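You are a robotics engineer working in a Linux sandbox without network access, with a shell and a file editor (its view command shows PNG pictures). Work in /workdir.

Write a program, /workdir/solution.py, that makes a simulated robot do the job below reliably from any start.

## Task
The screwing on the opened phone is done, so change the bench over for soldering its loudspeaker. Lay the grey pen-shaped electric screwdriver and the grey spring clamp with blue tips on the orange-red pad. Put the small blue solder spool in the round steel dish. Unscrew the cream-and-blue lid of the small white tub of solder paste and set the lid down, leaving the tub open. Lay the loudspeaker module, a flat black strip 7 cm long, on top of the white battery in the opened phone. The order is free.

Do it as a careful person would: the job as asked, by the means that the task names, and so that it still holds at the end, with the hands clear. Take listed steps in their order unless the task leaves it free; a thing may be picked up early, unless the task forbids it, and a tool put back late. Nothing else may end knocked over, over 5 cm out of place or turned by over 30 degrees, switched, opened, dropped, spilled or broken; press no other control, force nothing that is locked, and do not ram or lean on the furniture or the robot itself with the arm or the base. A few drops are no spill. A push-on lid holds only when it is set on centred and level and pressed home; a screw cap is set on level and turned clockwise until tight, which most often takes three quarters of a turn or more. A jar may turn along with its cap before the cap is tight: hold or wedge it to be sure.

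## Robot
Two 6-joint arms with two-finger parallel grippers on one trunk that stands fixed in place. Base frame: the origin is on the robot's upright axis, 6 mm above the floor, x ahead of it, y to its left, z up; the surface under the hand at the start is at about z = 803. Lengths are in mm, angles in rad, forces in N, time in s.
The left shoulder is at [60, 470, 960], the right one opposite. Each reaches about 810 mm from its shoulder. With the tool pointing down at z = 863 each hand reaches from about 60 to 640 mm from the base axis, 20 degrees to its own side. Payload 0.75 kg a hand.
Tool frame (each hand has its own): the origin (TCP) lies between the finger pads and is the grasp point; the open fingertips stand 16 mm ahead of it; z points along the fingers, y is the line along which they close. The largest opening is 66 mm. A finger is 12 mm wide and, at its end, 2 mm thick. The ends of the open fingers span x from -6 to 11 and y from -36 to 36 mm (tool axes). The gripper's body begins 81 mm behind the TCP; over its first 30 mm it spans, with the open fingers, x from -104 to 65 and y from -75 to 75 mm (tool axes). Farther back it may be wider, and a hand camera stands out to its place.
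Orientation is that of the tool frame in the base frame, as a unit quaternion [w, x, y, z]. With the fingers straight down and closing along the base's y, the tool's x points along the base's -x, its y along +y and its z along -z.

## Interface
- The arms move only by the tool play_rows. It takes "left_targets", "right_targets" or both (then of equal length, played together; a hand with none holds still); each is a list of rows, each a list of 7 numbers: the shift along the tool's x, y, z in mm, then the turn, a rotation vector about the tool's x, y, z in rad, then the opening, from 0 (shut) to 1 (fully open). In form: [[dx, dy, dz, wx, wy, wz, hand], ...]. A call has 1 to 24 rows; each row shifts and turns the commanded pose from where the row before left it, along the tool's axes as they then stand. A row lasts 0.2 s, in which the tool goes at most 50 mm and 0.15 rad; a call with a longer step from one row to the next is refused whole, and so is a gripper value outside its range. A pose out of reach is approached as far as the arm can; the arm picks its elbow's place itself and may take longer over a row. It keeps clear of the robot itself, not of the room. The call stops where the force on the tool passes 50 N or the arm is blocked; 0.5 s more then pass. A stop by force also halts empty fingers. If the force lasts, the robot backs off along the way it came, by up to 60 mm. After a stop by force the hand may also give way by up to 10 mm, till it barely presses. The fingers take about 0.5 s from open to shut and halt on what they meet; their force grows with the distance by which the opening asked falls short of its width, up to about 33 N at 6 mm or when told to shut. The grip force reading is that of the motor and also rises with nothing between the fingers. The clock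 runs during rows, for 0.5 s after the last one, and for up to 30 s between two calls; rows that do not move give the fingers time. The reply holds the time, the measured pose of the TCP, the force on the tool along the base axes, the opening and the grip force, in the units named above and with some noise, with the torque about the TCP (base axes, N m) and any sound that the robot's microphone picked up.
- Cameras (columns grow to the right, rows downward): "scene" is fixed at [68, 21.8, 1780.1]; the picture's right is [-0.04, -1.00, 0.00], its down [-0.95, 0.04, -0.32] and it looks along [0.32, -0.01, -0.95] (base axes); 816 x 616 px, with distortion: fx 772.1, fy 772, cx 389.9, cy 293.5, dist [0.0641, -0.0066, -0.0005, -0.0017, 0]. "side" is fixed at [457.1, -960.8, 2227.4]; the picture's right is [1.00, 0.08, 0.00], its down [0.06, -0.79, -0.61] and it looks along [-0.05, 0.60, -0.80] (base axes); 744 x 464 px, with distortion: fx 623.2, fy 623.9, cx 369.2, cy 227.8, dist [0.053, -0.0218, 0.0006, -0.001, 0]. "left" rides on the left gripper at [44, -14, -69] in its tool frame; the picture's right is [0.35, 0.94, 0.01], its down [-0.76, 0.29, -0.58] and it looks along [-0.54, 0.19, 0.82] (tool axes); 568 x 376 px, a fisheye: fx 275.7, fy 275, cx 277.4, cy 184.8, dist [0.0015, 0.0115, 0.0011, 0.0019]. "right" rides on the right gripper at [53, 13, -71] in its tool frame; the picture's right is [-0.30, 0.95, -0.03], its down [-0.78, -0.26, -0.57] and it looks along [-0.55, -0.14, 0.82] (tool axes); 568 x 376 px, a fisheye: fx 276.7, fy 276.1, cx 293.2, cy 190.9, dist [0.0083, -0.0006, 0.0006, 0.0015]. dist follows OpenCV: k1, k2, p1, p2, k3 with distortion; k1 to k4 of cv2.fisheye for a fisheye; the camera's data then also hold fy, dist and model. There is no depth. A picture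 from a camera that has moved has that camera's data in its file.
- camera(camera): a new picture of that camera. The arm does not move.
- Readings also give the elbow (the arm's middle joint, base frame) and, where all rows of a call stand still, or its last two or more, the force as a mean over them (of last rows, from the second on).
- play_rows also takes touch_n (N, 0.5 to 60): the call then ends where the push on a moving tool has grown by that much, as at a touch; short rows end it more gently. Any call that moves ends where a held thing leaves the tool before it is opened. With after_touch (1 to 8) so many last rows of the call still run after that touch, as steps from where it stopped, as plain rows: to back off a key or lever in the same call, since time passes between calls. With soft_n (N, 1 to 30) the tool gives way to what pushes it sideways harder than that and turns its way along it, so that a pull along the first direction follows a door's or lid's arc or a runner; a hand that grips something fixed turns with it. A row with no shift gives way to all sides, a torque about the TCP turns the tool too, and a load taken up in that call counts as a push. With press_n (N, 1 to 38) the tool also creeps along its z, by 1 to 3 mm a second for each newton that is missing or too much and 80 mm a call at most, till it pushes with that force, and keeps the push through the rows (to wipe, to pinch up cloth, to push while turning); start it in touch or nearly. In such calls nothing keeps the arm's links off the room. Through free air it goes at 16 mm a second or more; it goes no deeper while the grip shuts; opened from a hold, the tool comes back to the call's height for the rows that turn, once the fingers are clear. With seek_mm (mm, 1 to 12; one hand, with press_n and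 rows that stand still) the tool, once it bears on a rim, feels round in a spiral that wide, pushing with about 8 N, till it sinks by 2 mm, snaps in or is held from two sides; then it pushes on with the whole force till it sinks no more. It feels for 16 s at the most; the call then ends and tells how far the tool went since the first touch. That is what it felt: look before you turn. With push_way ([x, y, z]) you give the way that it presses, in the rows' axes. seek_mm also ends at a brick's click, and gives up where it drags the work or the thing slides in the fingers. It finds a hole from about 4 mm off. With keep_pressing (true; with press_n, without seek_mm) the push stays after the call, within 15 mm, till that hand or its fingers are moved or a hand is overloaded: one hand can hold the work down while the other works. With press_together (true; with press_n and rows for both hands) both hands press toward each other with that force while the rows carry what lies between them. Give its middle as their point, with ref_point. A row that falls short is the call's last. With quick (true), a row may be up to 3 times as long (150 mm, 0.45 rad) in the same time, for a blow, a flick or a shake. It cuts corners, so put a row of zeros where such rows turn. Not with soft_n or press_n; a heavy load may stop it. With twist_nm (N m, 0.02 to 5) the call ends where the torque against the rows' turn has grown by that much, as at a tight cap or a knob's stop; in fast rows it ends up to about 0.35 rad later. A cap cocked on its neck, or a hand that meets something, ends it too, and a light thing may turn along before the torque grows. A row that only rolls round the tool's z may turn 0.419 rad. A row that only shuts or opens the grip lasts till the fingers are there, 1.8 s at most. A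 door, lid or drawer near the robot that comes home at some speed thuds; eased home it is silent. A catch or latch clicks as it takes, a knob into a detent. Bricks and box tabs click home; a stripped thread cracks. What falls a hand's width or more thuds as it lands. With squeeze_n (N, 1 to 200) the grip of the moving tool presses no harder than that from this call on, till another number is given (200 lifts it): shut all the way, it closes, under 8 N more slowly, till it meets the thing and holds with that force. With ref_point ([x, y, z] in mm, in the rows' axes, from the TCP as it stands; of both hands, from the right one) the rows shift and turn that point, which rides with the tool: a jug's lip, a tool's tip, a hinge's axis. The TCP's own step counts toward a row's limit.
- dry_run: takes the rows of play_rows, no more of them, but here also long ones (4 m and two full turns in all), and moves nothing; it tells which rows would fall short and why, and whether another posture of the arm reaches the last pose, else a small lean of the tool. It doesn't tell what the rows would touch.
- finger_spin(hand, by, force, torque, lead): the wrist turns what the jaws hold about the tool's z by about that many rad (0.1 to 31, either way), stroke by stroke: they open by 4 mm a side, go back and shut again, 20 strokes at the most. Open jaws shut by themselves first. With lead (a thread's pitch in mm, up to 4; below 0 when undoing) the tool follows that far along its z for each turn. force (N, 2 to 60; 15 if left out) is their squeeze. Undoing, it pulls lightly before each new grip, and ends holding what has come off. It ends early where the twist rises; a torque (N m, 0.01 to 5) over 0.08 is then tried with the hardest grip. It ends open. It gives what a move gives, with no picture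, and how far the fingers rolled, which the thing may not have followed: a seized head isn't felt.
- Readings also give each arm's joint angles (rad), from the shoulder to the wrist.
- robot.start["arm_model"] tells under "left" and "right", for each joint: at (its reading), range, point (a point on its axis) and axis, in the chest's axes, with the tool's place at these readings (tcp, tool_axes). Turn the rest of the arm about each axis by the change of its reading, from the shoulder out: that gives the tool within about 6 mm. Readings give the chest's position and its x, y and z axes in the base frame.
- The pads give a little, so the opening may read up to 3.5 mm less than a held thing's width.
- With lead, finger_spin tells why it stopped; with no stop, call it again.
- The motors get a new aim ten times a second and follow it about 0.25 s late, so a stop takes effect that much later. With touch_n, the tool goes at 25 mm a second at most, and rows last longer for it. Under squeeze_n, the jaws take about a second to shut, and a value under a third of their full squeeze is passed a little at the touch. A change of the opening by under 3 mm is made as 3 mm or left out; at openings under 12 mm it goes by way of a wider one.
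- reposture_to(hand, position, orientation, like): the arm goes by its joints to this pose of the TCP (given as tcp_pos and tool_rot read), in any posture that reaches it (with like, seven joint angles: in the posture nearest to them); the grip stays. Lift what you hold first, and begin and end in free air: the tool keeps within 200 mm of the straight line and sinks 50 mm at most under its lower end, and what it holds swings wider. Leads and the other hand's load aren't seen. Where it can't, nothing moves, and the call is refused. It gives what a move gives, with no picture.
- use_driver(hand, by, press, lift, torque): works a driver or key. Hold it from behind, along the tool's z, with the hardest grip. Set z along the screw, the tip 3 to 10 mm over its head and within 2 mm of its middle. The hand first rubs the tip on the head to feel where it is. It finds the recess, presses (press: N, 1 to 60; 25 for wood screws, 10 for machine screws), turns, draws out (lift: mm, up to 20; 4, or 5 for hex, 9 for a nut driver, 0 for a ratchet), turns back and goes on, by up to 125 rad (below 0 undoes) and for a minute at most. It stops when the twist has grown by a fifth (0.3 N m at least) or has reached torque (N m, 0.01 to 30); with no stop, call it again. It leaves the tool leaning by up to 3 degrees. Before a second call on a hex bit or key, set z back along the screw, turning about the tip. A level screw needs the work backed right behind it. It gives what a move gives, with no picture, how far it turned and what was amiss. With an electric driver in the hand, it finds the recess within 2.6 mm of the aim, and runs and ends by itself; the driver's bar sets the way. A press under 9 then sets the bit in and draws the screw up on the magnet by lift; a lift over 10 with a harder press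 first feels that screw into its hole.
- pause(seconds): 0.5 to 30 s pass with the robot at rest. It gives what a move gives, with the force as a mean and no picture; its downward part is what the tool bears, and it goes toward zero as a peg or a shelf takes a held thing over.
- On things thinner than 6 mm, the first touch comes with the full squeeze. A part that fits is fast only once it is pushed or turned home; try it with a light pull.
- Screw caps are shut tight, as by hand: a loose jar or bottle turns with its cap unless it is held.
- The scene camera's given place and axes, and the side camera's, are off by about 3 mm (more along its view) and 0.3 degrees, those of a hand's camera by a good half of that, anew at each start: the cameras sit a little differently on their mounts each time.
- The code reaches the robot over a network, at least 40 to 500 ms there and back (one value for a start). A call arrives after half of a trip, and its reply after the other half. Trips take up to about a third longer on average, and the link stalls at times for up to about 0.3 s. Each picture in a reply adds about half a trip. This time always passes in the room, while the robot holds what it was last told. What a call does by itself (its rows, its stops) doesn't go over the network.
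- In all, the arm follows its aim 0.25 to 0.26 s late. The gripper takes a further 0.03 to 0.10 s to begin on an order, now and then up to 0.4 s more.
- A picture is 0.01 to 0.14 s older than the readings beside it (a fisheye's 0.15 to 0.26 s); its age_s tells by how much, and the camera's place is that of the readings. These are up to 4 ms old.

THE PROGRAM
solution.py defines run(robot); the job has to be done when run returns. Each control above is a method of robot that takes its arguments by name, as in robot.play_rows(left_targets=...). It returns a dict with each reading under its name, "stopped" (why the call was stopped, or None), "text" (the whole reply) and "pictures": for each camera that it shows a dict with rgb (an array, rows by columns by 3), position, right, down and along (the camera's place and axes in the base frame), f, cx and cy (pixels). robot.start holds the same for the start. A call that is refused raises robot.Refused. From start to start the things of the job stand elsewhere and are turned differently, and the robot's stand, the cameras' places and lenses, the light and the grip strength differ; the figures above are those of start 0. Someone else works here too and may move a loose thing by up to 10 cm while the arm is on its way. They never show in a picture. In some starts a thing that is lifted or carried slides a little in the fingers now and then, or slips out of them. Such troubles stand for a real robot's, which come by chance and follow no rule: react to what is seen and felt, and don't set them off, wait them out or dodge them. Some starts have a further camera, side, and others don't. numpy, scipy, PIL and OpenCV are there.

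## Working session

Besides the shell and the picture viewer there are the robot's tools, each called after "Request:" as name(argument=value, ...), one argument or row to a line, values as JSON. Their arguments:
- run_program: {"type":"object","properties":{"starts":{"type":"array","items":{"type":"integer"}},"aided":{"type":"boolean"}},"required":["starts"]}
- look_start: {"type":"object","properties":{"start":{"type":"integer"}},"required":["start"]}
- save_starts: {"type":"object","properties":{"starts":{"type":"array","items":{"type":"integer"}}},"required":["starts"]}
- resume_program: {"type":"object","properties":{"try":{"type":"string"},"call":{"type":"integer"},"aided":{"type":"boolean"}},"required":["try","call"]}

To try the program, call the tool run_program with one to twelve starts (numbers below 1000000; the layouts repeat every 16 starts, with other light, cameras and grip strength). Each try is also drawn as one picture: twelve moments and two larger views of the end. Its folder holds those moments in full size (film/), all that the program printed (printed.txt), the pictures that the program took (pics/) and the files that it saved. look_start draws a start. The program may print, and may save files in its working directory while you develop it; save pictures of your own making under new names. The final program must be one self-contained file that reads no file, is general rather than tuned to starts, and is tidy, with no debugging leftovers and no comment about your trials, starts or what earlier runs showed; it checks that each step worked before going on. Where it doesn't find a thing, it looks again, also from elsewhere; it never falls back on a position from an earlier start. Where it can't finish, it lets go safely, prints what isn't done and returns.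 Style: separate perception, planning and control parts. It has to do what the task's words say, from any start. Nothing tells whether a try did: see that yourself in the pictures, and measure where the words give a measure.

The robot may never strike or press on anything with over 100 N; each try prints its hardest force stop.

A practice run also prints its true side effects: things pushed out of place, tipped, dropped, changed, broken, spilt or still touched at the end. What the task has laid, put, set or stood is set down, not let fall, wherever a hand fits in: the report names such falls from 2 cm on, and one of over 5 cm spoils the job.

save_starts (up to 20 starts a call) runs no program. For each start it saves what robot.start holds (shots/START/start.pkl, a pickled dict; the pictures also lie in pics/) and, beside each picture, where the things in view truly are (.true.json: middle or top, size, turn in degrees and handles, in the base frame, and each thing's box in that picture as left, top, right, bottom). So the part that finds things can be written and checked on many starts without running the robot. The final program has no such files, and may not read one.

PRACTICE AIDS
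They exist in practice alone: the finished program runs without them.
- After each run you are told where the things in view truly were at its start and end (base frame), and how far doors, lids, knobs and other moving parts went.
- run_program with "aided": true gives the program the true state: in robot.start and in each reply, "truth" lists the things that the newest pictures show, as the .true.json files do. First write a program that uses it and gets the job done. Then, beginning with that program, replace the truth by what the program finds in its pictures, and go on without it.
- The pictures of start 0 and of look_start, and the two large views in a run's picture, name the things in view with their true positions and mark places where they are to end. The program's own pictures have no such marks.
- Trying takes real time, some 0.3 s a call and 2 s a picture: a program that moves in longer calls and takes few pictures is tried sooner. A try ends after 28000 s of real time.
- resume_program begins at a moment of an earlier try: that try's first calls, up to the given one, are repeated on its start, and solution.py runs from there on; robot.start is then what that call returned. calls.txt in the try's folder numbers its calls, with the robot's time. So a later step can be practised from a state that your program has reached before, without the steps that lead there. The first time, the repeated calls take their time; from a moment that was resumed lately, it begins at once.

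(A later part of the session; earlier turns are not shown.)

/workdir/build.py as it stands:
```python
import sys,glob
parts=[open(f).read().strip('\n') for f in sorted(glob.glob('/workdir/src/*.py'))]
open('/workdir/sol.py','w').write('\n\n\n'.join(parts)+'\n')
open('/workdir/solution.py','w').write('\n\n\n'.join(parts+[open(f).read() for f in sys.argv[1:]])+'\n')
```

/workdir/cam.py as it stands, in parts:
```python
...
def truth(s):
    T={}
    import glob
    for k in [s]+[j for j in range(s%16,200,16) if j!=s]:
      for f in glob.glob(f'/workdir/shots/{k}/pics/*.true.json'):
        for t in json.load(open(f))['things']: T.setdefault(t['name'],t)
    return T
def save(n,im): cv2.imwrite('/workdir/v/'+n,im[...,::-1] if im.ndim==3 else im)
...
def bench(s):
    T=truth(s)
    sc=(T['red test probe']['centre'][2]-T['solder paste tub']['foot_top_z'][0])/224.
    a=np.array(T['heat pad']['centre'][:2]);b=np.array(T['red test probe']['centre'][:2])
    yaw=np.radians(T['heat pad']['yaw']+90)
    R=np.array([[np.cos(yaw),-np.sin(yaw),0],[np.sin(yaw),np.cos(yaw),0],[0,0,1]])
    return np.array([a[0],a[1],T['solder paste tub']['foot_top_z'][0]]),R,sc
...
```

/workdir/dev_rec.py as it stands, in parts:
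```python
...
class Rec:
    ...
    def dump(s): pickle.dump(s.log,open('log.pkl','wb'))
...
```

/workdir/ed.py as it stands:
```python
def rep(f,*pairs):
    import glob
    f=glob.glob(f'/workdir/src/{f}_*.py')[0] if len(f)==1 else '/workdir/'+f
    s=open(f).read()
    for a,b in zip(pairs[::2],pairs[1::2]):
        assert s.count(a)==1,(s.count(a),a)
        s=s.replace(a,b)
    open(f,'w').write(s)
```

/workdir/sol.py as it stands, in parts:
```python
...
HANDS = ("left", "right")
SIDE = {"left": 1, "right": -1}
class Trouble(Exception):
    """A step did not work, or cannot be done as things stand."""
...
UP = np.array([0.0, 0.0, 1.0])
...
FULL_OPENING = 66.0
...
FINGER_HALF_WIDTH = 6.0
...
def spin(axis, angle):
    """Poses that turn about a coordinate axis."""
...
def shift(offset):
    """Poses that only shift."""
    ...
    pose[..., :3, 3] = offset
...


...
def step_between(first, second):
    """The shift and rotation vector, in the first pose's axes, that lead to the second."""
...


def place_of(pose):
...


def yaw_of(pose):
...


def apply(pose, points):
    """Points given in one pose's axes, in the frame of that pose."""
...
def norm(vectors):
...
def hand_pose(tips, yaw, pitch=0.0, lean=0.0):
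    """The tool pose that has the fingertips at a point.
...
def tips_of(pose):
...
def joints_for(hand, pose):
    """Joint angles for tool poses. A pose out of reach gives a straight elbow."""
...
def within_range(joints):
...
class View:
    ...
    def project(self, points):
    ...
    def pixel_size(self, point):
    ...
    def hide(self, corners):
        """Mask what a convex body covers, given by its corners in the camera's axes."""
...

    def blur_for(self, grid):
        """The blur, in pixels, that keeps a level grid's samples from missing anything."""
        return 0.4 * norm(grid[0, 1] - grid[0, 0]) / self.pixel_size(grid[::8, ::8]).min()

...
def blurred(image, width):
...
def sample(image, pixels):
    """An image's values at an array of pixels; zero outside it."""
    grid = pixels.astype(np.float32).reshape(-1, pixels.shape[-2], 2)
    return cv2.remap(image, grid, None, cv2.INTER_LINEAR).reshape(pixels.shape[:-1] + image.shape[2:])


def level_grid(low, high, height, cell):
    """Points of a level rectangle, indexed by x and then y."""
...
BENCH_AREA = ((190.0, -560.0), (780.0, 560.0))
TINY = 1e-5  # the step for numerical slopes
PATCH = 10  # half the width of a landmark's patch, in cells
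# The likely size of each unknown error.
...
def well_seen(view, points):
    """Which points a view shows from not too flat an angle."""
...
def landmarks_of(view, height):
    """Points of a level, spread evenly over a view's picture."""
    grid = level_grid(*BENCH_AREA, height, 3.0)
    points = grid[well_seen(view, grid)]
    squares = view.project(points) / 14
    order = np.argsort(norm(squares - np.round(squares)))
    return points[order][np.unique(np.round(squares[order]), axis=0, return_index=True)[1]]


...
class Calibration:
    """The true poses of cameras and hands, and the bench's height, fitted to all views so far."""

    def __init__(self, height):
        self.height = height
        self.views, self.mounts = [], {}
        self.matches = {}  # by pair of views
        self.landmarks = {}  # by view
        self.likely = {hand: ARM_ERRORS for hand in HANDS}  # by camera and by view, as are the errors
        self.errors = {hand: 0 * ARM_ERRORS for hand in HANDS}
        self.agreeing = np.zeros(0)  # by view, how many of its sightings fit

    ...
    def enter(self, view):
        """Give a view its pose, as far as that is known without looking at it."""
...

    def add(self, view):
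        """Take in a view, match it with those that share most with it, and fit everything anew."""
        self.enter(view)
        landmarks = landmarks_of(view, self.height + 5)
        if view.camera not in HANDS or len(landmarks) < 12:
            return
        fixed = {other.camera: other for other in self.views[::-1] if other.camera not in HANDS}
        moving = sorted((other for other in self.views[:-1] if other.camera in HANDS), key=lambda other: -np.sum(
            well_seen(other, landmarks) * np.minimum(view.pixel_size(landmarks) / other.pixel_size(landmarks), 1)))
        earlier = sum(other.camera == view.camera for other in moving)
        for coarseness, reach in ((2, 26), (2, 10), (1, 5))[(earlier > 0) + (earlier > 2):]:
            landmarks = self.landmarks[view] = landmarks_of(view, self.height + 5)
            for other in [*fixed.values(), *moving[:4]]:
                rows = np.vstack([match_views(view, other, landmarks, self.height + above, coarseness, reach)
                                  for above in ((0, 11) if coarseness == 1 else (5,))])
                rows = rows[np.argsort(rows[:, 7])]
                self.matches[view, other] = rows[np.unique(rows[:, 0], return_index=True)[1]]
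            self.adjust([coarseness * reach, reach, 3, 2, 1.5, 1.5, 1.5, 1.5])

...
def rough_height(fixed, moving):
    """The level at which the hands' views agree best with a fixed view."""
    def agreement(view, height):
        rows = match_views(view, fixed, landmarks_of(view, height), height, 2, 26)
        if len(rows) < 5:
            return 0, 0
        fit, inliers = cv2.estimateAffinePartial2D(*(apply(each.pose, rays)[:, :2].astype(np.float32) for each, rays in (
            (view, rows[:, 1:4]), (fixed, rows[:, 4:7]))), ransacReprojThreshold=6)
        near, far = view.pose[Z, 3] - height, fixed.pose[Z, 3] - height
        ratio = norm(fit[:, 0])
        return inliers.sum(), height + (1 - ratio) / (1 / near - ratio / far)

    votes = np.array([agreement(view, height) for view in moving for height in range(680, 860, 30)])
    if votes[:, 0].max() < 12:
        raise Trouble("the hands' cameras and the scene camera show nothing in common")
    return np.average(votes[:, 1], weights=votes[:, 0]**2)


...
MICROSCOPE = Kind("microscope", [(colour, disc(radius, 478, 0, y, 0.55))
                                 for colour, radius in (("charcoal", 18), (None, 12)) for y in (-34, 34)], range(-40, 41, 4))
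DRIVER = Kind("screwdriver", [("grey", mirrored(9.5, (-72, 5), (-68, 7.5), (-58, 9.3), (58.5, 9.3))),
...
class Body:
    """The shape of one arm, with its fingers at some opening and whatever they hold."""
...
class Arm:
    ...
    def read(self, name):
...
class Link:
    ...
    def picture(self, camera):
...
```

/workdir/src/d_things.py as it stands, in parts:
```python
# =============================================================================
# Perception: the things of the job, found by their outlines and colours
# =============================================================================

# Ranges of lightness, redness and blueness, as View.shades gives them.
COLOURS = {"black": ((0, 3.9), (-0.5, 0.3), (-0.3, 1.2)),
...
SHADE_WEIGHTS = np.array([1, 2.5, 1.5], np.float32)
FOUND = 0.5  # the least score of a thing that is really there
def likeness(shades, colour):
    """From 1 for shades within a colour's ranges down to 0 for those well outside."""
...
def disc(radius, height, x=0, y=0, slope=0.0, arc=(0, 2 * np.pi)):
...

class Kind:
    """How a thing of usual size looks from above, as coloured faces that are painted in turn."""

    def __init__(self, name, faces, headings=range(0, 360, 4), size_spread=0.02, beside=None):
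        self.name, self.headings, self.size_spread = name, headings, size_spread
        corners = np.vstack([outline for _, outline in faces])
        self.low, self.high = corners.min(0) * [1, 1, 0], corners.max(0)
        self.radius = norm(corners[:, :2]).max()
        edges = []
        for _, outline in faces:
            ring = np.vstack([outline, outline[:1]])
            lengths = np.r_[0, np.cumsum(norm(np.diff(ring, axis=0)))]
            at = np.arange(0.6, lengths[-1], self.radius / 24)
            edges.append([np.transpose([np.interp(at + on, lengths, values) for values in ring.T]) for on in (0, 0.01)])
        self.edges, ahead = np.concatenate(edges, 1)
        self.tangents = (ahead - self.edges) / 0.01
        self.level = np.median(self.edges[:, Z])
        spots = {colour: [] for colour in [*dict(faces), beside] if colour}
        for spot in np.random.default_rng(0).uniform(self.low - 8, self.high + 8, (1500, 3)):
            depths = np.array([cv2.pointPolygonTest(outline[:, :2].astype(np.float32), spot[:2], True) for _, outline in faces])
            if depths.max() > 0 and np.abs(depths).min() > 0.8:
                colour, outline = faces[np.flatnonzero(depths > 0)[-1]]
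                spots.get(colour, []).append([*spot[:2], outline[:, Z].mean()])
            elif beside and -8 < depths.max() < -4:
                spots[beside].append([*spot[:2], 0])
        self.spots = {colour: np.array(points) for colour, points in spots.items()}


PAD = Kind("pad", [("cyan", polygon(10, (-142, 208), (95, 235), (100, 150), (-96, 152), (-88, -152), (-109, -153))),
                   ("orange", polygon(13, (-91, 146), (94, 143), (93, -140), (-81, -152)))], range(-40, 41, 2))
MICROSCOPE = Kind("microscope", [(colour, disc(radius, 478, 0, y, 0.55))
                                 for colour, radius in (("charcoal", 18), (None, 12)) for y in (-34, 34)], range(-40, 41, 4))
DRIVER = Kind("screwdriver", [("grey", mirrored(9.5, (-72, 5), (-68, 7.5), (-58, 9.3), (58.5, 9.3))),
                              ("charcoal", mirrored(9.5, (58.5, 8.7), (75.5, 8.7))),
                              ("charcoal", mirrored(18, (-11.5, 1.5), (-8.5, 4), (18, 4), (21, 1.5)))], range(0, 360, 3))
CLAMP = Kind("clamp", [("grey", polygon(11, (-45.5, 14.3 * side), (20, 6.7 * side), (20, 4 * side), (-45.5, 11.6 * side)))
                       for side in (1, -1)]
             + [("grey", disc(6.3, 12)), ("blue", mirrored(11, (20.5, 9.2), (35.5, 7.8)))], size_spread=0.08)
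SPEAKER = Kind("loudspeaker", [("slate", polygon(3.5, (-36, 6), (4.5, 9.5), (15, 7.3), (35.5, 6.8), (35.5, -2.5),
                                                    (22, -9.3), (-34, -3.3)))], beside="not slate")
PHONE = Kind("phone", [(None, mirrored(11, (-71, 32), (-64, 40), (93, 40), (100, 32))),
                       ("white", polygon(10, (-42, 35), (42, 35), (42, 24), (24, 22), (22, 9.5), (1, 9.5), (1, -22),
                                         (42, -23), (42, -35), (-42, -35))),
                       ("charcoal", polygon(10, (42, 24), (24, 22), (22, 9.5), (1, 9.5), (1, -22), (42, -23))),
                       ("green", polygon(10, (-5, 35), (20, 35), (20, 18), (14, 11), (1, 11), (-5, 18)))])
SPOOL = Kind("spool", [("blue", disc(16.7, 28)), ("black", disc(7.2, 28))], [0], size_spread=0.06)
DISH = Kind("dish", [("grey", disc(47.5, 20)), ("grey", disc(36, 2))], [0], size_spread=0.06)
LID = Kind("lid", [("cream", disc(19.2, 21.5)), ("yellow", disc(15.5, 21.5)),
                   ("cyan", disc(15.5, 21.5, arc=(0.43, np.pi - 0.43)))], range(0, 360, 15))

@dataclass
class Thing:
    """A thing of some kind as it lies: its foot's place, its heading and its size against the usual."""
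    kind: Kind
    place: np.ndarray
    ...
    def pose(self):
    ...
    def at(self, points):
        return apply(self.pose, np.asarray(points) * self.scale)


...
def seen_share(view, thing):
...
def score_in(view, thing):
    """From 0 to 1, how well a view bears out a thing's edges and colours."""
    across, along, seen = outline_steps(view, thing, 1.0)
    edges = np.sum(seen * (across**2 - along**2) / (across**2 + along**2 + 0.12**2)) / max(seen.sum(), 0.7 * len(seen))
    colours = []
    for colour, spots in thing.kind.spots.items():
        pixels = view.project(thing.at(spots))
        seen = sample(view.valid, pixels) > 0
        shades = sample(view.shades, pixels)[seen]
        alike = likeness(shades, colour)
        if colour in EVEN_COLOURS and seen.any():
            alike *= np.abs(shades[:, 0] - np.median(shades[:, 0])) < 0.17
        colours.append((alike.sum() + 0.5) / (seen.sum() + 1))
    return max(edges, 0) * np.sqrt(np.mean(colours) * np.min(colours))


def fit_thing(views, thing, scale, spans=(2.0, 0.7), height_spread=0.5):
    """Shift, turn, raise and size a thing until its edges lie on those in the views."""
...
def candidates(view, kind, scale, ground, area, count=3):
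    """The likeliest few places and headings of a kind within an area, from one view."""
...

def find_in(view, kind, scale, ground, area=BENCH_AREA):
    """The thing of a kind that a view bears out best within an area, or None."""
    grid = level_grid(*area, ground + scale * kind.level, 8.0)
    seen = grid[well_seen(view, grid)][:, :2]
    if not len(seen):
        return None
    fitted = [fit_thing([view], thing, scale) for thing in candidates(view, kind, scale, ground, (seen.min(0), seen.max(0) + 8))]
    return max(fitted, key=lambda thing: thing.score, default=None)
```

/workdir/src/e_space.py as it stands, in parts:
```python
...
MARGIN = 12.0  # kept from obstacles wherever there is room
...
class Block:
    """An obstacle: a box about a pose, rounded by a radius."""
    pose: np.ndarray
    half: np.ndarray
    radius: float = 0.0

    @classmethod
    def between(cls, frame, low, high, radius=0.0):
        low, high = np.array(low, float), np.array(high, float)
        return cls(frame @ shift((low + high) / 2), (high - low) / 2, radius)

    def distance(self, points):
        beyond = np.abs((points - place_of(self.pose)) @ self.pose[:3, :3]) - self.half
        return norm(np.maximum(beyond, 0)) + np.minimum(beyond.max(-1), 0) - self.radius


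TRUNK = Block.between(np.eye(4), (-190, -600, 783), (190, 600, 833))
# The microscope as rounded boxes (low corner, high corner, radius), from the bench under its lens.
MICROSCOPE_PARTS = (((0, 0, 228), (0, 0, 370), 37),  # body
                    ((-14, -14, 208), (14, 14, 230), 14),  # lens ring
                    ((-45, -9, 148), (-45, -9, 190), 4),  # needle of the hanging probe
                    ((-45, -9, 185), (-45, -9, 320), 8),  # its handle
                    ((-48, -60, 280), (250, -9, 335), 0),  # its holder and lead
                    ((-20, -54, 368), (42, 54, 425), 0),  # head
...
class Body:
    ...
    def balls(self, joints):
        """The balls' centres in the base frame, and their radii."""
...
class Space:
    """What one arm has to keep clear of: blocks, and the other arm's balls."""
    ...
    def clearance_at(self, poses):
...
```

```bash
cd /workdir && python3 - <<'E'
from ed import rep
rep('c','''    def add(self, view):
        """Take in a view, match it with those that share most with it, and fit everything anew."""
        self.enter(view)
        landmarks = landmarks_of(view, self.height + 5)
        if view.camera not in HANDS or len(landmarks) < 12:
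            return
''','''    def tie(self, view):
        """Match a hand's view with the earlier ones that share most with it, and fit everything anew."""
        landmarks = landmarks_of(view, self.height + 5)
        if len(landmarks) < 12:
            return
''','''        moving = sorted((other for other in self.views[:-1] if other.camera in HANDS), key=lambda other: -np.sum(
''','''        moving = sorted(self.landmarks, key=lambda other: -np.sum(
''','return np.average(votes[:, 1], weights=votes[:, 0]**2)','return np.average(votes[:, 1], weights=votes[:, 0]**2) - USUAL_RELIEF',
'PATCH = 10','USUAL_RELIEF = 8.0  # how high things stand on the bench, on average\nPATCH = 10','def __init__(self, height):\n        self.height = height','def __init__(self):\n        self.height = None',
'''    points = grid[well_seen(view, grid)]
''','''    points = grid[well_seen(view, grid)]
    if not len(points):
        return points
''')
rep('b','''    def blur_for''','''    def hide_balls(self, centres, radii):
        for pixel, radius in zip(self.project(centres), radii / self.pixel_size(centres)):
            cv2.circle(self.valid, np.clip(pixel, -3000, 3000).astype(int), int(radius) + 2, 0, -1)

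    def blur_for''','''    grid = pixels.astype''','''    if not pixels.size:
        return np.zeros(pixels.shape[:-1] + image.shape[2:], image.dtype)
    grid = pixels.astype''')
s=open('src/d_things.py').read()
s=s[:s.index('def find_in')].rstrip()+'\n'
s=s.replace("self.name, self.headings, self.size_spread = name, headings, size_spread","self.name, self.faces, self.headings, self.size_spread = name, faces, headings, size_spread")
s=s.replace("0.7 * len(seen)","0.8 * len(seen)").replace('count=3','count=4')
s=s.replace('''        return apply(self.pose, np.asarray(points) * self.scale)
''','''        """Points of the kind's model, in the base frame."""
        return apply(self.pose, np.asarray(points) * self.scale)

    def own(self, points):
        """Points of the base frame, in the kind's model."""
        return apply(np.linalg.inv(self.pose), points) / self.scale

    def covers(self, point, face=0):
        hull = cv2.convexHull(self.kind.faces[face][1][:, :2].astype(np.float32))
        return cv2.pointPolygonTest(hull, self.own(point)[:2], False) > 0
''')
s=s.replace('''

@dataclass
class Thing''','''OPEN_TUB = Kind("open tub", [("white", disc(17.5, 18)), (None, disc(15, 18))], [0])
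TUB = Kind("tub", lid_faces(21.5), range(0, 360, 15))
LID = Kind("lid", lid_faces(7.5), range(0, 360, 15))


@dataclass
class Thing''')
i=s.index('LID = Kind("lid", [');s=s[:i]+s[s.index('OPEN_TUB ='):]
s=s.replace('''class Kind:''','''def lid_faces(height):
    return [("cream", disc(19.2, height)), ("yellow", disc(15.5, height)),
            ("cyan", disc(15.5, height, arc=(0.43, np.pi - 0.43)))]


class Kind:''')
open('src/d_things.py','w').write(s)
s=open('src/e_space.py').read()
i=s.index('# The microscope as rounded');j=s.index('@dataclass\nclass Body')
parts=s[i:j].rstrip();s=s[:i]+'\n\n'+s[j:]
s=s.replace('"""An obstacle: a box about a pose, rounded by a radius."""','"""An obstacle: a box or an upright cylinder about a pose, grown by a radius."""')
s=s.replace("    radius: float = 0.0\n","    radius: float = 0.0\n    is_round: bool = False\n").replace("high, radius=0.0):","high, radius=0.0, is_round=False):").replace("/ 2, radius)","/ 2, radius, is_round)")
s=s.replace("""        beyond = np.abs((points - place_of(self.pose)) @ self.pose[:3, :3]) - self.half
""","""        local = np.abs((points - place_of(self.pose)) @ self.pose[:3, :3])
        if self.is_round:
            local[..., X], local[..., Y] = norm(local[..., :2]), 0
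        beyond = local - self.half
""")
open('src/e_space.py','w').write(s)
open('src/dd_bench.py','w').write('''# =============================================================================
# Perception: the bench as a whole
# =============================================================================

'''+parts+'''
LENS_AHEAD = np.array([65.0, 0, 0])  # of the eyepieces
USUAL_HEIGHT = 807.0  # of a bench whose things have their usual size


def around(place, reach):
    return place[:2] - reach, place[:2] + reach


class Bench:
    """Where things are on the bench, as far as the views show it."""

    def __init__(self, calibration, scene, hand_views):
        self.calibration, self.things = calibration, {}
        for view in (scene, *hand_views):
            calibration.enter(view)
        calibration.height = rough_height(scene, hand_views)
        self.find_fixtures([scene])
        for view in hand_views:
            calibration.tie(view)

    @property
    def height(self):
        return self.calibration.height

    @property
    def scale(self):
        return self.height / USUAL_HEIGHT

    @property
    def views(self):
        """The views of the bench, newest first."""
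        return [view for view in self.calibration.views[::-1]
                if view.camera not in HANDS or view in self.calibration.landmarks]

    def find_fixtures(self, views):
        for kind in (MICROSCOPE, PAD):
            if not self.locate(kind, views, least=0.3):
                raise Trouble(f"the {kind.name} was not found")
            for view in views:
                self.hide_microscope(view)
        self.things[MICROSCOPE].yaw = self.things[PAD].yaw

    def hide_microscope(self, view):
        for low, high, radius in MICROSCOPE_PARTS:
            corners = list(itertools.product(*zip(LENS_AHEAD + low - 0.8 * radius, LENS_AHEAD + high + 0.8 * radius)))
            view.hide(apply(np.linalg.inv(view.pose), self.things[MICROSCOPE].at(corners)))

    def add(self, view):
        """Take in a new view. What is known of the things follows the better calibration."""
        scene = self.calibration.views[0]
        before, scale, height = scene.pose, self.scale, self.height
        self.calibration.enter(view)
        if view.camera not in HANDS:
            self.hide_microscope(view)
            return
        self.calibration.tie(view)
        change = scene.pose @ np.linalg.inv(before)
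        for kind, thing in self.things.items():
            thing = replace(thing, place=apply(change, thing.at(kind.level * UP)), yaw=thing.yaw + yaw_of(change),
                            scale=thing.scale * self.scale / scale)
            thing.place -= thing.scale * kind.level * UP
            self.things[kind] = seated(scene, thing, self.things[kind].place[Z] + self.height - height)

    def ground(self, kind, place):
        """The height of what a thing of this kind would rest on at a place."""
        supports = () if kind in (PAD, MICROSCOPE) else ((PAD, 1, 13), (PAD, 0, 10), (PHONE, 0, 10), (DISH, 1, 2))
        tops = [top for support, face, top in supports
                if support is not kind and support in self.things and self.things[support].covers(place, face)]
        return self.height + self.scale * max(tops, default=0)

    def sightings(self, view, kind, level, area):
        """What may be a thing of this kind in one view, fitted to it."""
        grid = level_grid(*area, level + self.scale * kind.level, 8.0)
        seen = grid[well_seen(view, grid)][:, :2]
        for thing in candidates(view, kind, self.scale, level, (seen.min(0), seen.max(0) + 8)) if len(seen) else ():
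            yield fit_thing([view], seated(view, thing, self.ground(kind, thing.place)), self.scale)

    def borne_out(self, thing, views):
        """A thing fitted to the views that show it best, with their mean score."""
        showing = [view for view in views if seen_share(view, thing) > 0.7][:6]
        scores = np.array([fit_thing([view], thing, self.scale, (1.2,)).score for view in showing])
        best = np.argsort(-scores)[:3]
        good = [showing[index] for index in best if scores[index] > FOUND]
        fitted = fit_thing(good, thing, self.scale) if good else thing
        return replace(fitted, score=scores[best].mean() if showing else thing.score)

    def locate(self, kind, views, area=BENCH_AREA, least=FOUND):
        """Look for a thing in some views and note where it is. Gives None if they do not show it."""
        best = None
        expected = self.ground(kind, np.r_[np.mean(area, 0), 0]) if area is not BENCH_AREA else self.height
        for level, view in itertools.product((expected, 2 * self.height + 12 - expected), views):
            for thing in self.sightings(view, kind, level, area):
                if thing.score > 0.8 * least and not self.is_taken(thing):
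                    thing = self.borne_out(thing, views)
                    if thing.score > (best.score if best else least):
                        best = thing
            if best and best.score > least + 0.12:
                break
        if best:
            self.things[kind] = best
        return best

    def is_taken(self, thing):
        """Whether what looks like the loudspeaker is a part of the screwdriver."""
        return thing.kind is SPEAKER and DRIVER in self.things and self.things[DRIVER].covers(thing.place)

    def room(self, colour, level, area, without):
        """A function that tells how far points lie inside what is bare and of one colour."""
        grid = level_grid(*area, level, 1.5)
        bare, known = np.zeros((2,) + grid.shape[:2], bool)
        for view in self.views:
            shades = blurred(sample(blurred(view.shades, view.blur_for(grid)), view.project(grid)), 0.7)
            steps = norm(np.concatenate(np.gradient(shades * SHADE_WEIGHTS, axis=(0, 1)), -1))
            new = ndimage.binary_erosion(well_seen(view, grid), iterations=2, border_value=1) & ~known
            bare[new], known[new] = ((likeness(shades, colour) > 0.3) & (steps < 0.14))[new], True
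        for kind, thing in self.things.items():
            if kind not in (PAD, MICROSCOPE, without):
                own = thing.own(grid)[..., :2]
                bare &= ~np.all((own > kind.low[:2]) & (own < kind.high[:2]), -1)
        depth = 1.5 * ndimage.distance_transform_edt(np.pad(bare[1:-1, 1:-1], 1)).astype(np.float32)
        return lambda points: sample(depth, (points - grid[0, 0])[..., 1::-1] / 1.5)


def seated(view, thing, ground):
    """A thing moved along a view's line of sight until it rests at a height."""
    ray = thing.at(thing.kind.level * UP) - place_of(view.pose)
    return replace(thing, place=thing.place + ray * (ground - thing.place[Z]) / ray[Z])
''')
E
cat > src/f_plans.py <<'E'
# =============================================================================
# Planning: where to look from, how to grip, where to put things down
# =============================================================================

LEAST_CLEARANCE = 5.0
LOOSE_FIT = 6.0  # by so much less room is asked of things on the bench than of the fixtures
CLUTTER_HEIGHT = 36.0  # an empty hand travels above this
# Fingertip places in the pad's frame, with yaw and pitch in degrees, from which each hand surveys the bench.
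SURVEY = {"left": ((-240, 250, 150, -25, 0), (-200, 300, 100, -85, 0), (-215, 215, 75, 60, 0),
                   (-215, 170, 60, -60, 25), (-205, 200, 60, -135, 0)),
          "right": ((-235, -110, 150, 20, 0), (-200, -170, 90, -55, 0), (-70, -100, 100, 140, 0),
                    (-215, 40, 70, 100, 30), (-130, -90, 80, 40, 10))}


@dataclass
class Grip:
    """How a kind of thing is held, in its model's measures."""
    spots: tuple  # along its x, the best first
    height: float  # of the fingertips over its foot
    width: float
    spare: float  # by so much wider the fingers come down
    lift: float  # it is carried with its foot so high over the bench
    force: float = 200.0
    yaws: range = (0, 180)
    pitches: tuple = (0, 12, -12, 22, -22, 32)


ANY_YAW = range(0, 360, 10)
GRIPS = {DRIVER: Grip((22, 28, 14), 3.5, 18.6, 7, 30),
         CLAMP: Grip((3,), 2.0, 18, 14, 30, 22),
         SPEAKER: Grip((4, -4, -12, -20), -1.5, 17, 13, 22, 20, (-5, 175)),
         SPOOL: Grip((0,), 16, 33.4, 12, 32, 20, ANY_YAW),
         TUB: Grip((0,), 15.5, 38.4, 10, 20, 200, ANY_YAW, (0,)),
         LID: Grip((0,), 1.5, 38.4, 10, 28, 20, ANY_YAW, (0,))}


@dataclass
class Transfer:
    """The poses by which one hand takes a thing and sets it down."""
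    hand: str
    thing: Thing
    hover: np.ndarray
    grasp: np.ndarray
    lifted: np.ndarray
    over: np.ndarray
    release: np.ndarray
    cost: float


def obstacles(bench, without=(), floor=None):
    """The fixtures, the known things and, if its height over the bench is given, a floor."""
    microscope = bench.things[MICROSCOPE]
    blocks = [TRUNK] + [Block.between(microscope.pose, bench.scale * (LENS_AHEAD + low), bench.scale * (LENS_AHEAD + high),
                                      bench.scale * radius) for low, high, radius in MICROSCOPE_PARTS]
    blocks += [Block.between(thing.pose, thing.scale * kind.low - 50 * UP, thing.scale * kind.high, -LOOSE_FIT,
                             np.isclose(kind.radius, kind.high[X]))
               for kind, thing in bench.things.items() if kind not in (PAD, MICROSCOPE, *without)]
    if floor is not None:
        blocks.append(Block.between(np.eye(4), (0, -1000, 0), (1000, 1000, bench.height + floor)))
    return blocks


def tightness(*clearances):
    """A cost that grows as room runs out, and is infinite where there is too little."""
    least = np.min(clearances, 0)
    return np.where(least < LEAST_CLEARANCE, np.inf, 0.25 * np.maximum(18 - least, 0)**2)


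def load_balls(thing, grasp):
    """A held thing as balls in tool axes."""
    kind = thing.kind
    points = np.vstack([kind.edges[::8] * [1, 1, 0] + height * UP for height in (2, kind.high[Z] - 2)])
    return np.c_[apply(np.linalg.inv(grasp), thing.at(points)), np.full(len(points), 2.0)]


def nearest_free(space, pose, reach=60.0, spread=(1, 1, 1), room=MARGIN + 3):
    """The pose nearest to this one, turned alike, at which the arm has room; or None."""
    shifts = np.random.default_rng(0).normal(0, spread, (400, 3)) * np.linspace(0, reach / 1.5, 400)[:, None]
    poses = shift(shifts[np.argsort(norm(shifts))]) @ pose
    free = space.clearance_at(poses) >= room
    return poses[free.argmax()] if free.any() else None


def survey_poses(bench, hand):
    pad = bench.things[PAD]
    return [pad.pose @ hand_pose([x * pad.scale, y * pad.scale, z], *np.radians(angles)) for x, y, z, *angles in SURVEY[hand]]


def viewing_poses(bench, place, height=110.0):
    """Poses from which a hand's camera has a place in the middle of its picture."""
    return [shift([*place[:2], bench.height]) @ spin(Z, yaw) @ hand_pose([-0.45 * height, 0, height], 0)
            for yaw in np.radians([0, 70, -70, 140, -140])]


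def rest_pose(hand, height):
    return hand_pose([300, 470 * SIDE[hand], height], 0)


def grasp_poses(thing):
    """The ways to grip a thing, and a cost for each."""
    grip, poses, costs = GRIPS[thing.kind], [], []
    for spot, yaw, pitch in itertools.product(grip.spots, np.radians(grip.yaws), np.radians(grip.pitches)):
        height = thing.scale * grip.height + 0.8 * FINGER_HALF_WIDTH * abs(np.sin(pitch))
        poses.append(thing.pose @ hand_pose([thing.scale * spot, 0, height], yaw, pitch))
        costs.append(0.8 * abs(spot - grip.spots[0]) + 70 * pitch**2)
    return np.array(poses), np.array(costs)


def backed_off(poses, rise):
    """Poses drawn back along their fingers until they are higher by so much."""
    return poses @ shift(np.multiply.outer(rise / poses[..., Z, Z], UP))


def posture_cost(hand, poses):
    """A cost that keeps the elbow bent and the wrist near the middle of its roll."""
    joints = joints_for(hand, poses)
    return 0.8 * joints[..., 5]**2 + 25 * np.maximum(0.9 - joints[..., 2], 0)


def plan_transfer(bench, bodies, thing, goals, goal_costs, near=None):
    """The cheapest way to bring a thing to one of some poses. A grasp that is turned like near is preferred."""
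    grip, plans = GRIPS[thing.kind], []
    blocks = obstacles(bench, [thing.kind])
    grasps, grasp_costs = grasp_poses(thing)
    if near is not None:
        grasp_costs += 15 * np.minimum(norm(step_between(near, grasps)[:, 3:]), 1)
    carrying = bench.height + thing.scale * grip.lift
    lifts = backed_off(grasps, max(carrying - thing.place[Z], 10))
    for body in bodies:
        space = Space(replace(body, opening=thing.scale * grip.width + grip.spare, load=None), blocks)
        looking = Space(replace(space.body, opening=FULL_OPENING), blocks)
        costs = grasp_costs + posture_cost(body.hand, grasps) + tightness(space.clearance_at(grasps), space.clearance_at(lifts))
        for index in np.argsort(costs)[:40]:
            if costs[index] >= min([np.inf] + [plan.cost for plan in plans]):
                break
            releases = goals @ np.linalg.inv(thing.pose) @ grasps[index]
            totals = goal_costs + posture_cost(body.hand, releases)
            chosen = [each for each in np.argsort(totals + 1e6 * ~within_range(joints_for(body.hand, releases)))[:400]]
            releases, totals = releases[chosen], totals[chosen]
            overs = shift(np.maximum(carrying - goals[chosen, Z, 3], 10)[:, None] * UP) @ releases
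            totals += tightness(*(space.clearance_at(poses) for poses in (releases, overs, backed_off(releases, 30))))
            hover = nearest_free(looking, backed_off(grasps[index], hover_rise(bench, grasps[index])), 70, (1, 1, 0))
            best = totals.argmin()
            if hover is not None and np.isfinite(totals[best]):
                plans.append(Transfer(body.hand, thing, hover, grasps[index], lifts[index], overs[best], releases[best],
                                      costs[index] + totals[best]))
    if not plans:
        raise Trouble(f"no hand has room to move the {thing.kind.name}")
    return min(plans, key=lambda plan: plan.cost)


def hover_rise(bench, pose):
    return bench.height + CLUTTER_HEIGHT + MARGIN - tips_of(pose)[Z]


def turned_about(places, yaws):
    """Poses at each of some places with each of some headings."""
    return (shift(places)[:, None] @ spin(Z, yaws)).reshape(-1, 4, 4)


def bare_goals(thing, room, area, level, wanted, yaws):
    """Poses in which a thing lies on bare ground, with a cost for having less room round it than wanted."""
    places = level_grid(*area, level, 6.0).reshape(-1, 3)
    goals = turned_about(places[room(places) > 8], np.radians(yaws))
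    outline = np.vstack([thing.kind.edges[::5], OVERHANGS.get(thing.kind, np.zeros((0, 3)))]) * thing.scale
    gaps = np.min([room(place_of(goals @ shift(point)).reshape(-1, len(yaws), 3)).ravel() for point in outline], 0)
    if not np.any(gaps > 0):
        raise Trouble(f"there is no bare place for the {thing.kind.name}")
    return goals[gaps > 0], 30 * np.maximum(1 - gaps[gaps > 0] / wanted, 0)**2


OVERHANGS = {DRIVER: np.array([(-80.0, 0, 0), (-88, 0, 0), (-96, 0, 0)])}  # its bit


def pad_goals(bench, thing):
    pad = bench.things[PAD]
    area, level = around(pad.place, 170), bench.ground(thing.kind, pad.place)
    goals, costs = bare_goals(thing, bench.room("orange", level, area, thing.kind), area, level, 16, ANY_YAW)
    return goals, costs + 0.06 * norm(place_of(goals) - pad.place)


def dish_goals(bench, thing):
    goals = turned_about(bench.things[DISH].at([[0, 0, 2]]), np.radians(ANY_YAW))
    return goals, 2 * (1 - np.cos(yaw_of(goals) - thing.yaw))


def battery_goals(bench, thing):
    phone, slants = bench.things[PHONE], np.radians(np.arange(-40, 41, 5))
    return turned_about(phone.at([[0, 0, 10]]), phone.yaw + np.r_[slants, slants + np.pi]), 40 * np.tile(slants**2, 2)


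def lid_goals(bench, thing, tub_place):
    area = around(tub_place, 170)
    goals, costs = bare_goals(thing, bench.room("wood", bench.height, area, thing.kind), area, bench.height, 22, ANY_YAW[::3])
    offsets = place_of(goals) - tub_place
    return goals, costs + 0.1 * norm(offsets) + 200 * (norm(offsets) < 55) + 20 * (offsets[:, Y] < 0)


def is_on_pad(bench, thing):
    return all(bench.things[PAD].covers(point, 1) for point in thing.at(thing.kind.edges[::5]))


def is_in_dish(bench, thing):
    return norm(bench.things[DISH].own(thing.place)[:2]) < 20


def is_on_battery(bench, thing):
    return bool(np.all(np.abs(bench.things[PHONE].own(thing.at(thing.kind.edges))[:, :2]) < (44, 37)))


@dataclass
class Handover:
    """How the tub is held aslant in the air: its body by the right hand, its lid by the left."""
    frame: np.ndarray  # at the tub's foot, z along its axis, x the way the right fingers point
    scale: float
    first_yaw: float  # of the left hand in that frame, where a stroke begins
    stroke: float

    def lid_pose(self, turn=0.0, rise=0.0):
        return (self.frame @ spin(Z, self.first_yaw + turn)
                @ hand_pose([0, 0, self.scale * GRIPS[TUB].height + rise], 0))

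    def body_pose(self, back=0.0):
        return self.frame @ hand_pose([5 - back, 0, 0.5], 0, np.pi / 2)


def plan_handover(bench, bodies, tub):
    """A pose of the tub at which both arms have room, and the left hand most room to turn."""
    blocks = obstacles(bench, [TUB], floor=2)
    left, right = (Space(replace(bodies[hand], opening=52, load=None), blocks) for hand in HANDS)
    pad, yaws = bench.things[PAD], np.radians(np.arange(-270, 180, 15))
    options = np.array(list(itertools.product((-205, -190, -175), range(130, 300, 15), np.radians(range(50, 140, 10)),
                                              np.radians((26, 32, 38)))))
    places = pad.at(options[:, :3] * [1, 1, 0]) + 33 * UP
    frames = shift(places) @ spin(Z, pad.yaw + options[:, 2]) @ spin(Y, options[:, 3])
    trial = Handover(frames, tub.scale, 0, 0)
    costs = (tightness(*(right.clearance_at(trial.body_pose(back)) for back in (-6, 20, 45)))
             + posture_cost("right", trial.body_pose()) + 0.06 * norm(places - tub.place) + 12 * options[:, 3]
             + 40 * np.maximum(0.6 - joints_for("right", trial.body_pose())[:, 4], 0))
    plans = []
    for index in np.argsort(costs)[:min(90, np.isfinite(costs).sum())]:
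        trial = Handover(frames[index], tub.scale, 0, 0)
        left.other = right.body.balls(joints_for("right", trial.body_pose(20)))
        left.other = tuple(each[norm(left.other[0] - places[index]) > 65] for each in
                           right.body.balls(joints_for("right", trial.body_pose())))
        gaps = np.minimum(*(left.clearance_at(trial.lid_pose(yaws, rise)) for rise in (0, 18)))
        for first, steps in itertools.product(range(len(yaws) - 3), range(3, 11)):
            if first + steps < len(yaws):
                cost = costs[index] + tightness(*gaps[first:first + steps + 1]) + 90 / steps
                plans.append((float(cost), Handover(frames[index], tub.scale, yaws[first], yaws[first + steps] - yaws[first])))
    cost, plan = min(plans, key=lambda each: each[0], default=(np.inf, None))
    if not np.isfinite(cost):
        raise Trouble("the hands have no room to open the tub")
    return plan
E
cat > t16.py <<'E'
from t11 import *
cv2.setNumThreads(1)
def bench_of(s):
    V=views(s);H=[v for v in V if v.camera in HANDS]
    B=Bench(Calibration(),[v for v in V if v.camera=='scene'][1],H[:2])
    for v in H[2:]: B.add(v)
    o=''
    for k,n in((PHONE,'phone battery'),(DISH,'parts dish'),(SPOOL,'solder spool'),(TUB,'solder paste tub'),(DRIVER,'electric screwdriver'),(CLAMP,'spring clamp'),(SPEAKER,'loudspeaker module')):
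        t0=time.time();t=B.locate(k,B.views[-1:]+B.views[:-1]);T=cam.truth(s)[n]
        o+=f" {k.name[:5]} {t.score:.2f} {norm((t.place-T.get('centre',T.get('top')))[:2]):.0f} {time.time()-t0:.0f}s" if t else f' {k.name} NONE'
    p=B.things[MICROSCOPE].at([20,-9,0])-cam.truth(s)['red test probe']['centre']
    print(s,o,p[:2])
    B.things={k.name:(t.place,t.yaw,t.scale) for k,t in B.things.items()};pickle.dump(B,open(f'v/bench{s}.pkl','wb'))
KINDS={k.name:k for k in list(globals().values()) if isinstance(k,Kind)}
def load(s):
    B=pickle.load(open(f'v/bench{s}.pkl','rb'));B.things={KINDS[n]:Thing(KINDS[n],*a) for n,a in B.things.items()};return B
S=(1,2,3,4,5,7,8,9,10,12,14,15)
if __name__=='__main__':
    from multiprocessing import Pool
    with Pool(2) as P: P.map(bench_of,S)
E
export OMP_NUM_THREADS=1 OPENBLAS_NUM_THREADS=1; python3 build.py; timeout 570 python3 -u t16.py 2>&1 | tail -22
```

```text
1  phone 0.69 4 1s dish 0.70 4 0s spool 0.91 14 0s tub 0.89 4 1s screw 0.73 4 1s clamp 0.71 9 3s louds 0.73 5 1s [18.1 -3.9]
3  phone 0.76 5 1s dish 0.77 1 0s spool 0.93 10 0s tub 0.89 3 2s screw 0.75 7 1s clamp 0.73 8 3s louds 0.73 3 1s [18.2  4.2]
2  phone 0.73 1 1s dish 0.78 3 0s spool 0.88 11 0s tub 0.89 2 1s screw 0.72 2 1s clamp 0.71 3 2s louds 0.73 2 1s [7.4 2.6]
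4  phone 0.75 5 1s dish 0.75 7 0s spool 0.88 10 0s tub 0.89 6 2s screw 0.72 4 1s clamp 0.73 6 3s louds 0.69 5 1s [12.9 -5.5]
5  phone 0.76 5 1s dish 0.77 7 0s spool 0.86 11 1s tub 0.88 7 3s screw 0.73 6 1s clamp 0.73 3 3s louds 0.71 5 2s [-4.5 15.7]
8  phone 0.70 4 1s dish 0.72 4 0s spool 0.86 8 0s tub 0.88 4 1s screw 0.71 6 1s clamp 0.71 5 3s louds 0.62 5 16s [-1.3  1.3]
7  phone 0.71 3 1s dish 0.75 7 0s spool 0.93 7 1s tub 0.87 6 2s screw 0.74 4 1s clamp 0.73 8 3s louds 0.69 5 2s [13.5  4.3]
9  phone 0.74 1 1s dish 0.81 4 0s spool 0.90 9 0s tub 0.87 3 2s screw 0.74 3 2s clamp 0.67 7 3s louds 0.71 0 2s [14.9 -4.4]
10  phone 0.72 2 1s dish 0.77 7 0s spool 0.94 15 0s tub 0.87 5 2s screw 0.71 2 1s clamp 0.72 7 2s louds 0.69 4 1s [10.9 -3.6]
14  phone 0.74 4 1s dish 0.78 2 0s spool 0.89 14 0s tub 0.89 3 1s screw 0.72 4 2s clamp 0.72 10 2s louds 0.73 4 1s [5.3 2. ]
12  phone 0.74 4 1s dish 0.72 5 1s spool 0.81 15 0s tub 0.89 4 2s screw 0.74 3 1s clamp 0.72 8 3s louds 0.70 3 1s [17.9  0.4]
15  phone 0.73 3 1s dish 0.72 2 0s spool 0.91 11 0s tub 0.88 2 2s screw 0.71 4 3s clamp 0.70 2 3s loudspeaker NONE [16.8 -3.9]
```

```bash
cd /workdir && ls src
python3 - <<'E'
from t16 import *
for s in S:
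    B=load(s);sc=B.calibration.views[0];sc.valid[:]=1;m=B.things[MICROSCOPE];T=np.array(cam.truth(s)['red test probe']['centre'])
    n=fit_thing([sc],m,B.scale);n.yaw=m.yaw
    print(s,(m.at([20,-9,0])-T)[:2],(n.at([20,-9,0])-T)[:2],(B.things[PAD].at([-138,102,0])-T)[:2],np.array([B.scale,m.scale,n.scale,B.things[PAD].scale,B.things[PHONE].scale])/cam.bench(s)[2]*100,np.degrees(m.yaw).round(1),cam.truth(s)['heat pad']['yaw']+90)
E
```

```text
a_geometry.py
b_views.py
c_calibration.py
d_things.py
dd_bench.py
e_space.py
f_plans.py
g_control.py
1 [18.1 -3.9] [12.1 -2.6] [10.4 -2.6] [ 99.8  96.   98.4  99.5 100.6] -2.9 -3.0
2 [7.4 2.6] [3.4 0.5] [7.7 0.5] [100.   96.   98.6  98.6  99.9] 2.9 3.0
3 [18.2  4.2] [9.5 5.6] [13.5 -0.1] [100.9  96.1  99.2  99.3 100.2] -1.2 -2.0
4 [12.9 -5.5] [ 0.2 -2.2] [ 3.6 -3.3] [ 99.8  97.1  98.8  99.6 100.5] -5.9 -6.0
5 [-4.5 15.7] [-5.   6.9] [ 1.1 14.2] [ 99.9  95.9  98.3  99.3 100.2] 5.8 5.0
7 [13.5  4.3] [11.7 -1.7] [9.2 0. ] [ 99.4  96.6  99.1  97.9 100.3] 5.7 6.0
8 [-1.3  1.3] [-0.2  1.7] [-2.7 -2.9] [100.7  96.   97.5  99.  100.6] -1.8 -2.0
9 [14.9 -4.4] [ 6.6 -0. ] [ 7.3 -2.6] [101.1  95.8  98.3  99.5 100.5] 6.9 6.0
10 [10.9 -3.6] [ 5.6 -0.9] [ 2.  -3.2] [100.5  95.9  97.9  99.4 100.3] 2.2 2.0
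12 [17.9  0.4] [ 4.1 -0.5] [11.  -2.3] [100.2  96.1  99.5  98.9 101.1] -5.1 -5.0
14 [5.3 2. ] [ 6.6 -0.2] [4.8 5.3] [100.1  96.1  97.9 100.  100.4] -3.1 -3.0
15 [16.8 -3.9] [ 6.6 -1.6] [ 8.6 -3.2] [101.7  95.6  99.3  98.9  99.6] 1.2 2.0
```

```bash
cd /workdir && python3 - <<'E'
from ed import rep
s=open('src/dd_bench.py').read()
i=s.index('    def add(');j=s.index('    def ground')
s=s[:i]+'''    def add(self, view):
        self.calibration.enter(view)
        if view.camera in HANDS:
            self.calibration.tie(view)
        else:
            self.hide_microscope(view)

'''+s[j:]
open('src/dd_bench.py','w').write(s)
rep('d','(("charcoal", 18), (None, 12)) for y in (-34, 34)','(("charcoal", 17.5), (None, 11.7)) for y in (-33.3, 33.3)')
rep('t16.py',"    o=''\n","    v=[v for v in V if v.camera=='scene'][1];v.valid[:]=1;B.find_fixtures([v]);o=''\n","B.views[:-1])","B.views[:-1],least=.4)")
E
cat > t17.py <<'E'
from t16 import *
def job(s):
    B=load(s);bodies={h:Body(h,apply(B.calibration.mounts[h],[0,0,-9])) for h in HANDS};o=f'{s}:';pad=B.things[PAD]
    v=B.calibration.views[0];G=pad.at(level_grid((-260,-260),(110,420),12,1.7));im=sample(v.rgb,v.project(G))
    def mark(P,c=(0,255,0)):
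        for x,y,_ in (pad.own(P)+260)/1.7: cv2.circle(im,(int(y),int(x)),0,c,-1)
    def do(k,g):
        nonlocal o
        t0=time.time();t=B.things[k]
        try: p=plan_transfer(B,bodies.values(),t,*g(B,t))
        except Trouble as e: o+=f' [{e}]';return
        sp=Space(replace(bodies[p.hand],opening=30),obstacles(B,[k]));L=np.linalg.inv(t.pose)@p.grasp
        o+=f" {k.name[:3]} {p.hand[0]} c{p.cost:.0f} x{tips_of(L)[0]:.0f} p{np.degrees(np.arcsin(-L[2,0])):.0f} y{np.degrees(yaw_of(p.grasp))%360-180:.0f} g{sp.clearance_at(np.array([p.grasp,p.lifted,p.release])).min():.0f}|"
        E=p.release@np.linalg.inv(p.grasp)@t.pose;B.things[k]=n=replace(t,place=place_of(E),yaw=yaw_of(E));mark(n.at(k.edges))
    do(SPOOL,dish_goals);do(DRIVER,pad_goals);do(CLAMP,pad_goals)
    tub=B.things[TUB]
    try:
        h=plan_handover(B,bodies,tub);o+=f' HO {pad.own(place_of(h.frame))[:2].round()} psi{np.degrees(yaw_of(h.frame)):.0f} t{np.degrees(np.arccos(h.frame[2,2])):.0f} {np.degrees([h.first_yaw,h.stroke])}';mark(apply(h.frame,disc(17,0)),(255,255,0))
    except Trouble as e: o+=f' [{e}]'
    do(TUB,lambda B,t:lid_goals(B,t,tub.place));B.things[LID]=replace(B.things[TUB],kind=LID);B.things[TUB]=tub
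    do(SPEAKER,battery_goals);print(o)
    return im[::-1,::-1]
if __name__=='__main__':
    from multiprocessing import Pool
    with Pool(2) as P: cam.save('h.jpg',cam.grid(P.map(job,S),4))
E
export OMP_NUM_THREADS=1 OPENBLAS_NUM_THREADS=1; python3 build.py; timeout 400 python3 -u t16.py 2>&1 | tail -22 | cut -c1-3,96-; time python3 t17.py 2>&1 | tail -20
```

```text
1  s louds 0.73 5 1s [ 4.5 -1.2]
3  s louds 0.73 3 1s [2.1 4.8]
2  s louds 0.73 2 1s [-0.1 -1.2]
4  s louds 0.69 5 1s [-4.4 -1.9]
8   louds 0.60 4 1s [-0.4 -1. ]
5  s louds 0.70 5 5s [-3.3  3.7]
9   louds 0.71 0 2s [0.9 1.9]
7   louds 0.69 5 2s [ 5.3 -3.1]
10 2s louds 0.70 4 1s [-1.4  0.1]
14 1 2s louds 0.73 4 1s [4.2 0.9]
12 2s louds 0.70 3 1s [-2.4 -0.7]
15 2s louds 0.46 3 16s [-1.7  0.1]
3: [no hand has room to move the spool] scr r c10 x30 p12 y96 g19| cla r c21 x3 p12 y170 g25| HO [-205.  160.] psi99 t32 [-150.  150.] tub l c16 x-0 p0 y-90 g23| [no hand has room to move the loudspeaker]
4: [no hand has room to move the spool] scr r c8 x22 p0 y92 g14| cla r c18 x3 p0 y172 g21| HO [-175.  280.] psi44 t38 [-150.  150.] tub l c7 x0 p0 y-52 g21| [no hand has room to move the loudspeaker]
8: [no hand has room to move the spool] scr r c8 x29 p0 y95 g17| cla r c20 x3 p0 y-7 g22| HO [-175.  235.] psi58 t38 [-150.  150.] tub l c7 x0 p0 y-37 g24| [no hand has room to move the loudspeaker]
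9: [no hand has room to move the spool] scr r c17 x20 p22 y107 g14| cla r c20 x3 p12 y4 g19| HO [-190.  190.] psi97 t32 [-150.  150.] tub l c23 x0 p0 y-20 g18| [no hand has room to move the loudspeaker]
14: [no hand has room to move the spool] scr r c8 x21 p12 y93 g14| cla r c19 x3 p0 y-7 g25| HO [-175.  175.] psi47 t38 [-90. 150.] tub l c24 x0 p0 y-98 g24| [no hand has room to move the loudspeaker]
15: [no hand has room to move the spool] scr r c7 x21 p0 y103 g15| cla r c16 x3 p12 y176 g20| HO [-190.  145.] psi91 t38 [-135.  150.] tub l c27 x0 p0 y31 g17| [no hand has room to move the loudspeaker]
1: [no hand has room to move the spool] scr r c9 x28 p12 y95 g19| cla r c13 x3 p12 y177 g20| HO [-205.  160.] psi97 t38 [-150.  150.] tub l c19 x-0 p0 y-105 g21| [no hand has room to move the loudspeaker]
2: [no hand has room to move the spool] scr r c7 x26 p0 y100 g18| cla r c17 x3 p12 y-2 g16| HO [-205.  250.] psi93 t32 [-150.  150.] tub l c16 x-0 p0 y-91 g27| [no hand has room to move the loudspeaker]
5: [no hand has room to move the spool] scr r c18 x23 p22 y103 g16| cla r c32 x3 p22 y-180 g15| HO [-205.  205.] psi95 t32 [-150.  150.] tub l c6 x-0 p0 y-41 g20| [no hand has room to move the loudspeaker]
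7: [no hand has room to move the spool] scr r c17 x20 p22 y103 g14| cla r c24 x3 p12 y1 g15| HO [-190.  175.] psi96 t32 [-150.  150.] tub l c15 x0 p0 y-87 g21| [no hand has room to move the loudspeaker]
10: [no hand has room to move the spool] scr r c8 x22 p12 y100 g16| cla r c24 x3 p12 y-2 g23| HO [-205.  160.] psi102 t38 [-150.  150.] tub l c38 x0 p0 y-99 g23| [no hand has room to move the loudspeaker]
12: [no hand has room to move the spool] scr r c7 x23 p12 y92 g15| cla r c15 x3 p0 y-5 g29| HO [-205.  250.] psi45 t38 [-150.  150.] tub l c8 x-0 p0 y-48 g19| [no hand has room to move the loudspeaker]
real	0m43.707s
user	1m23.495s
sys	0m0.321s
```

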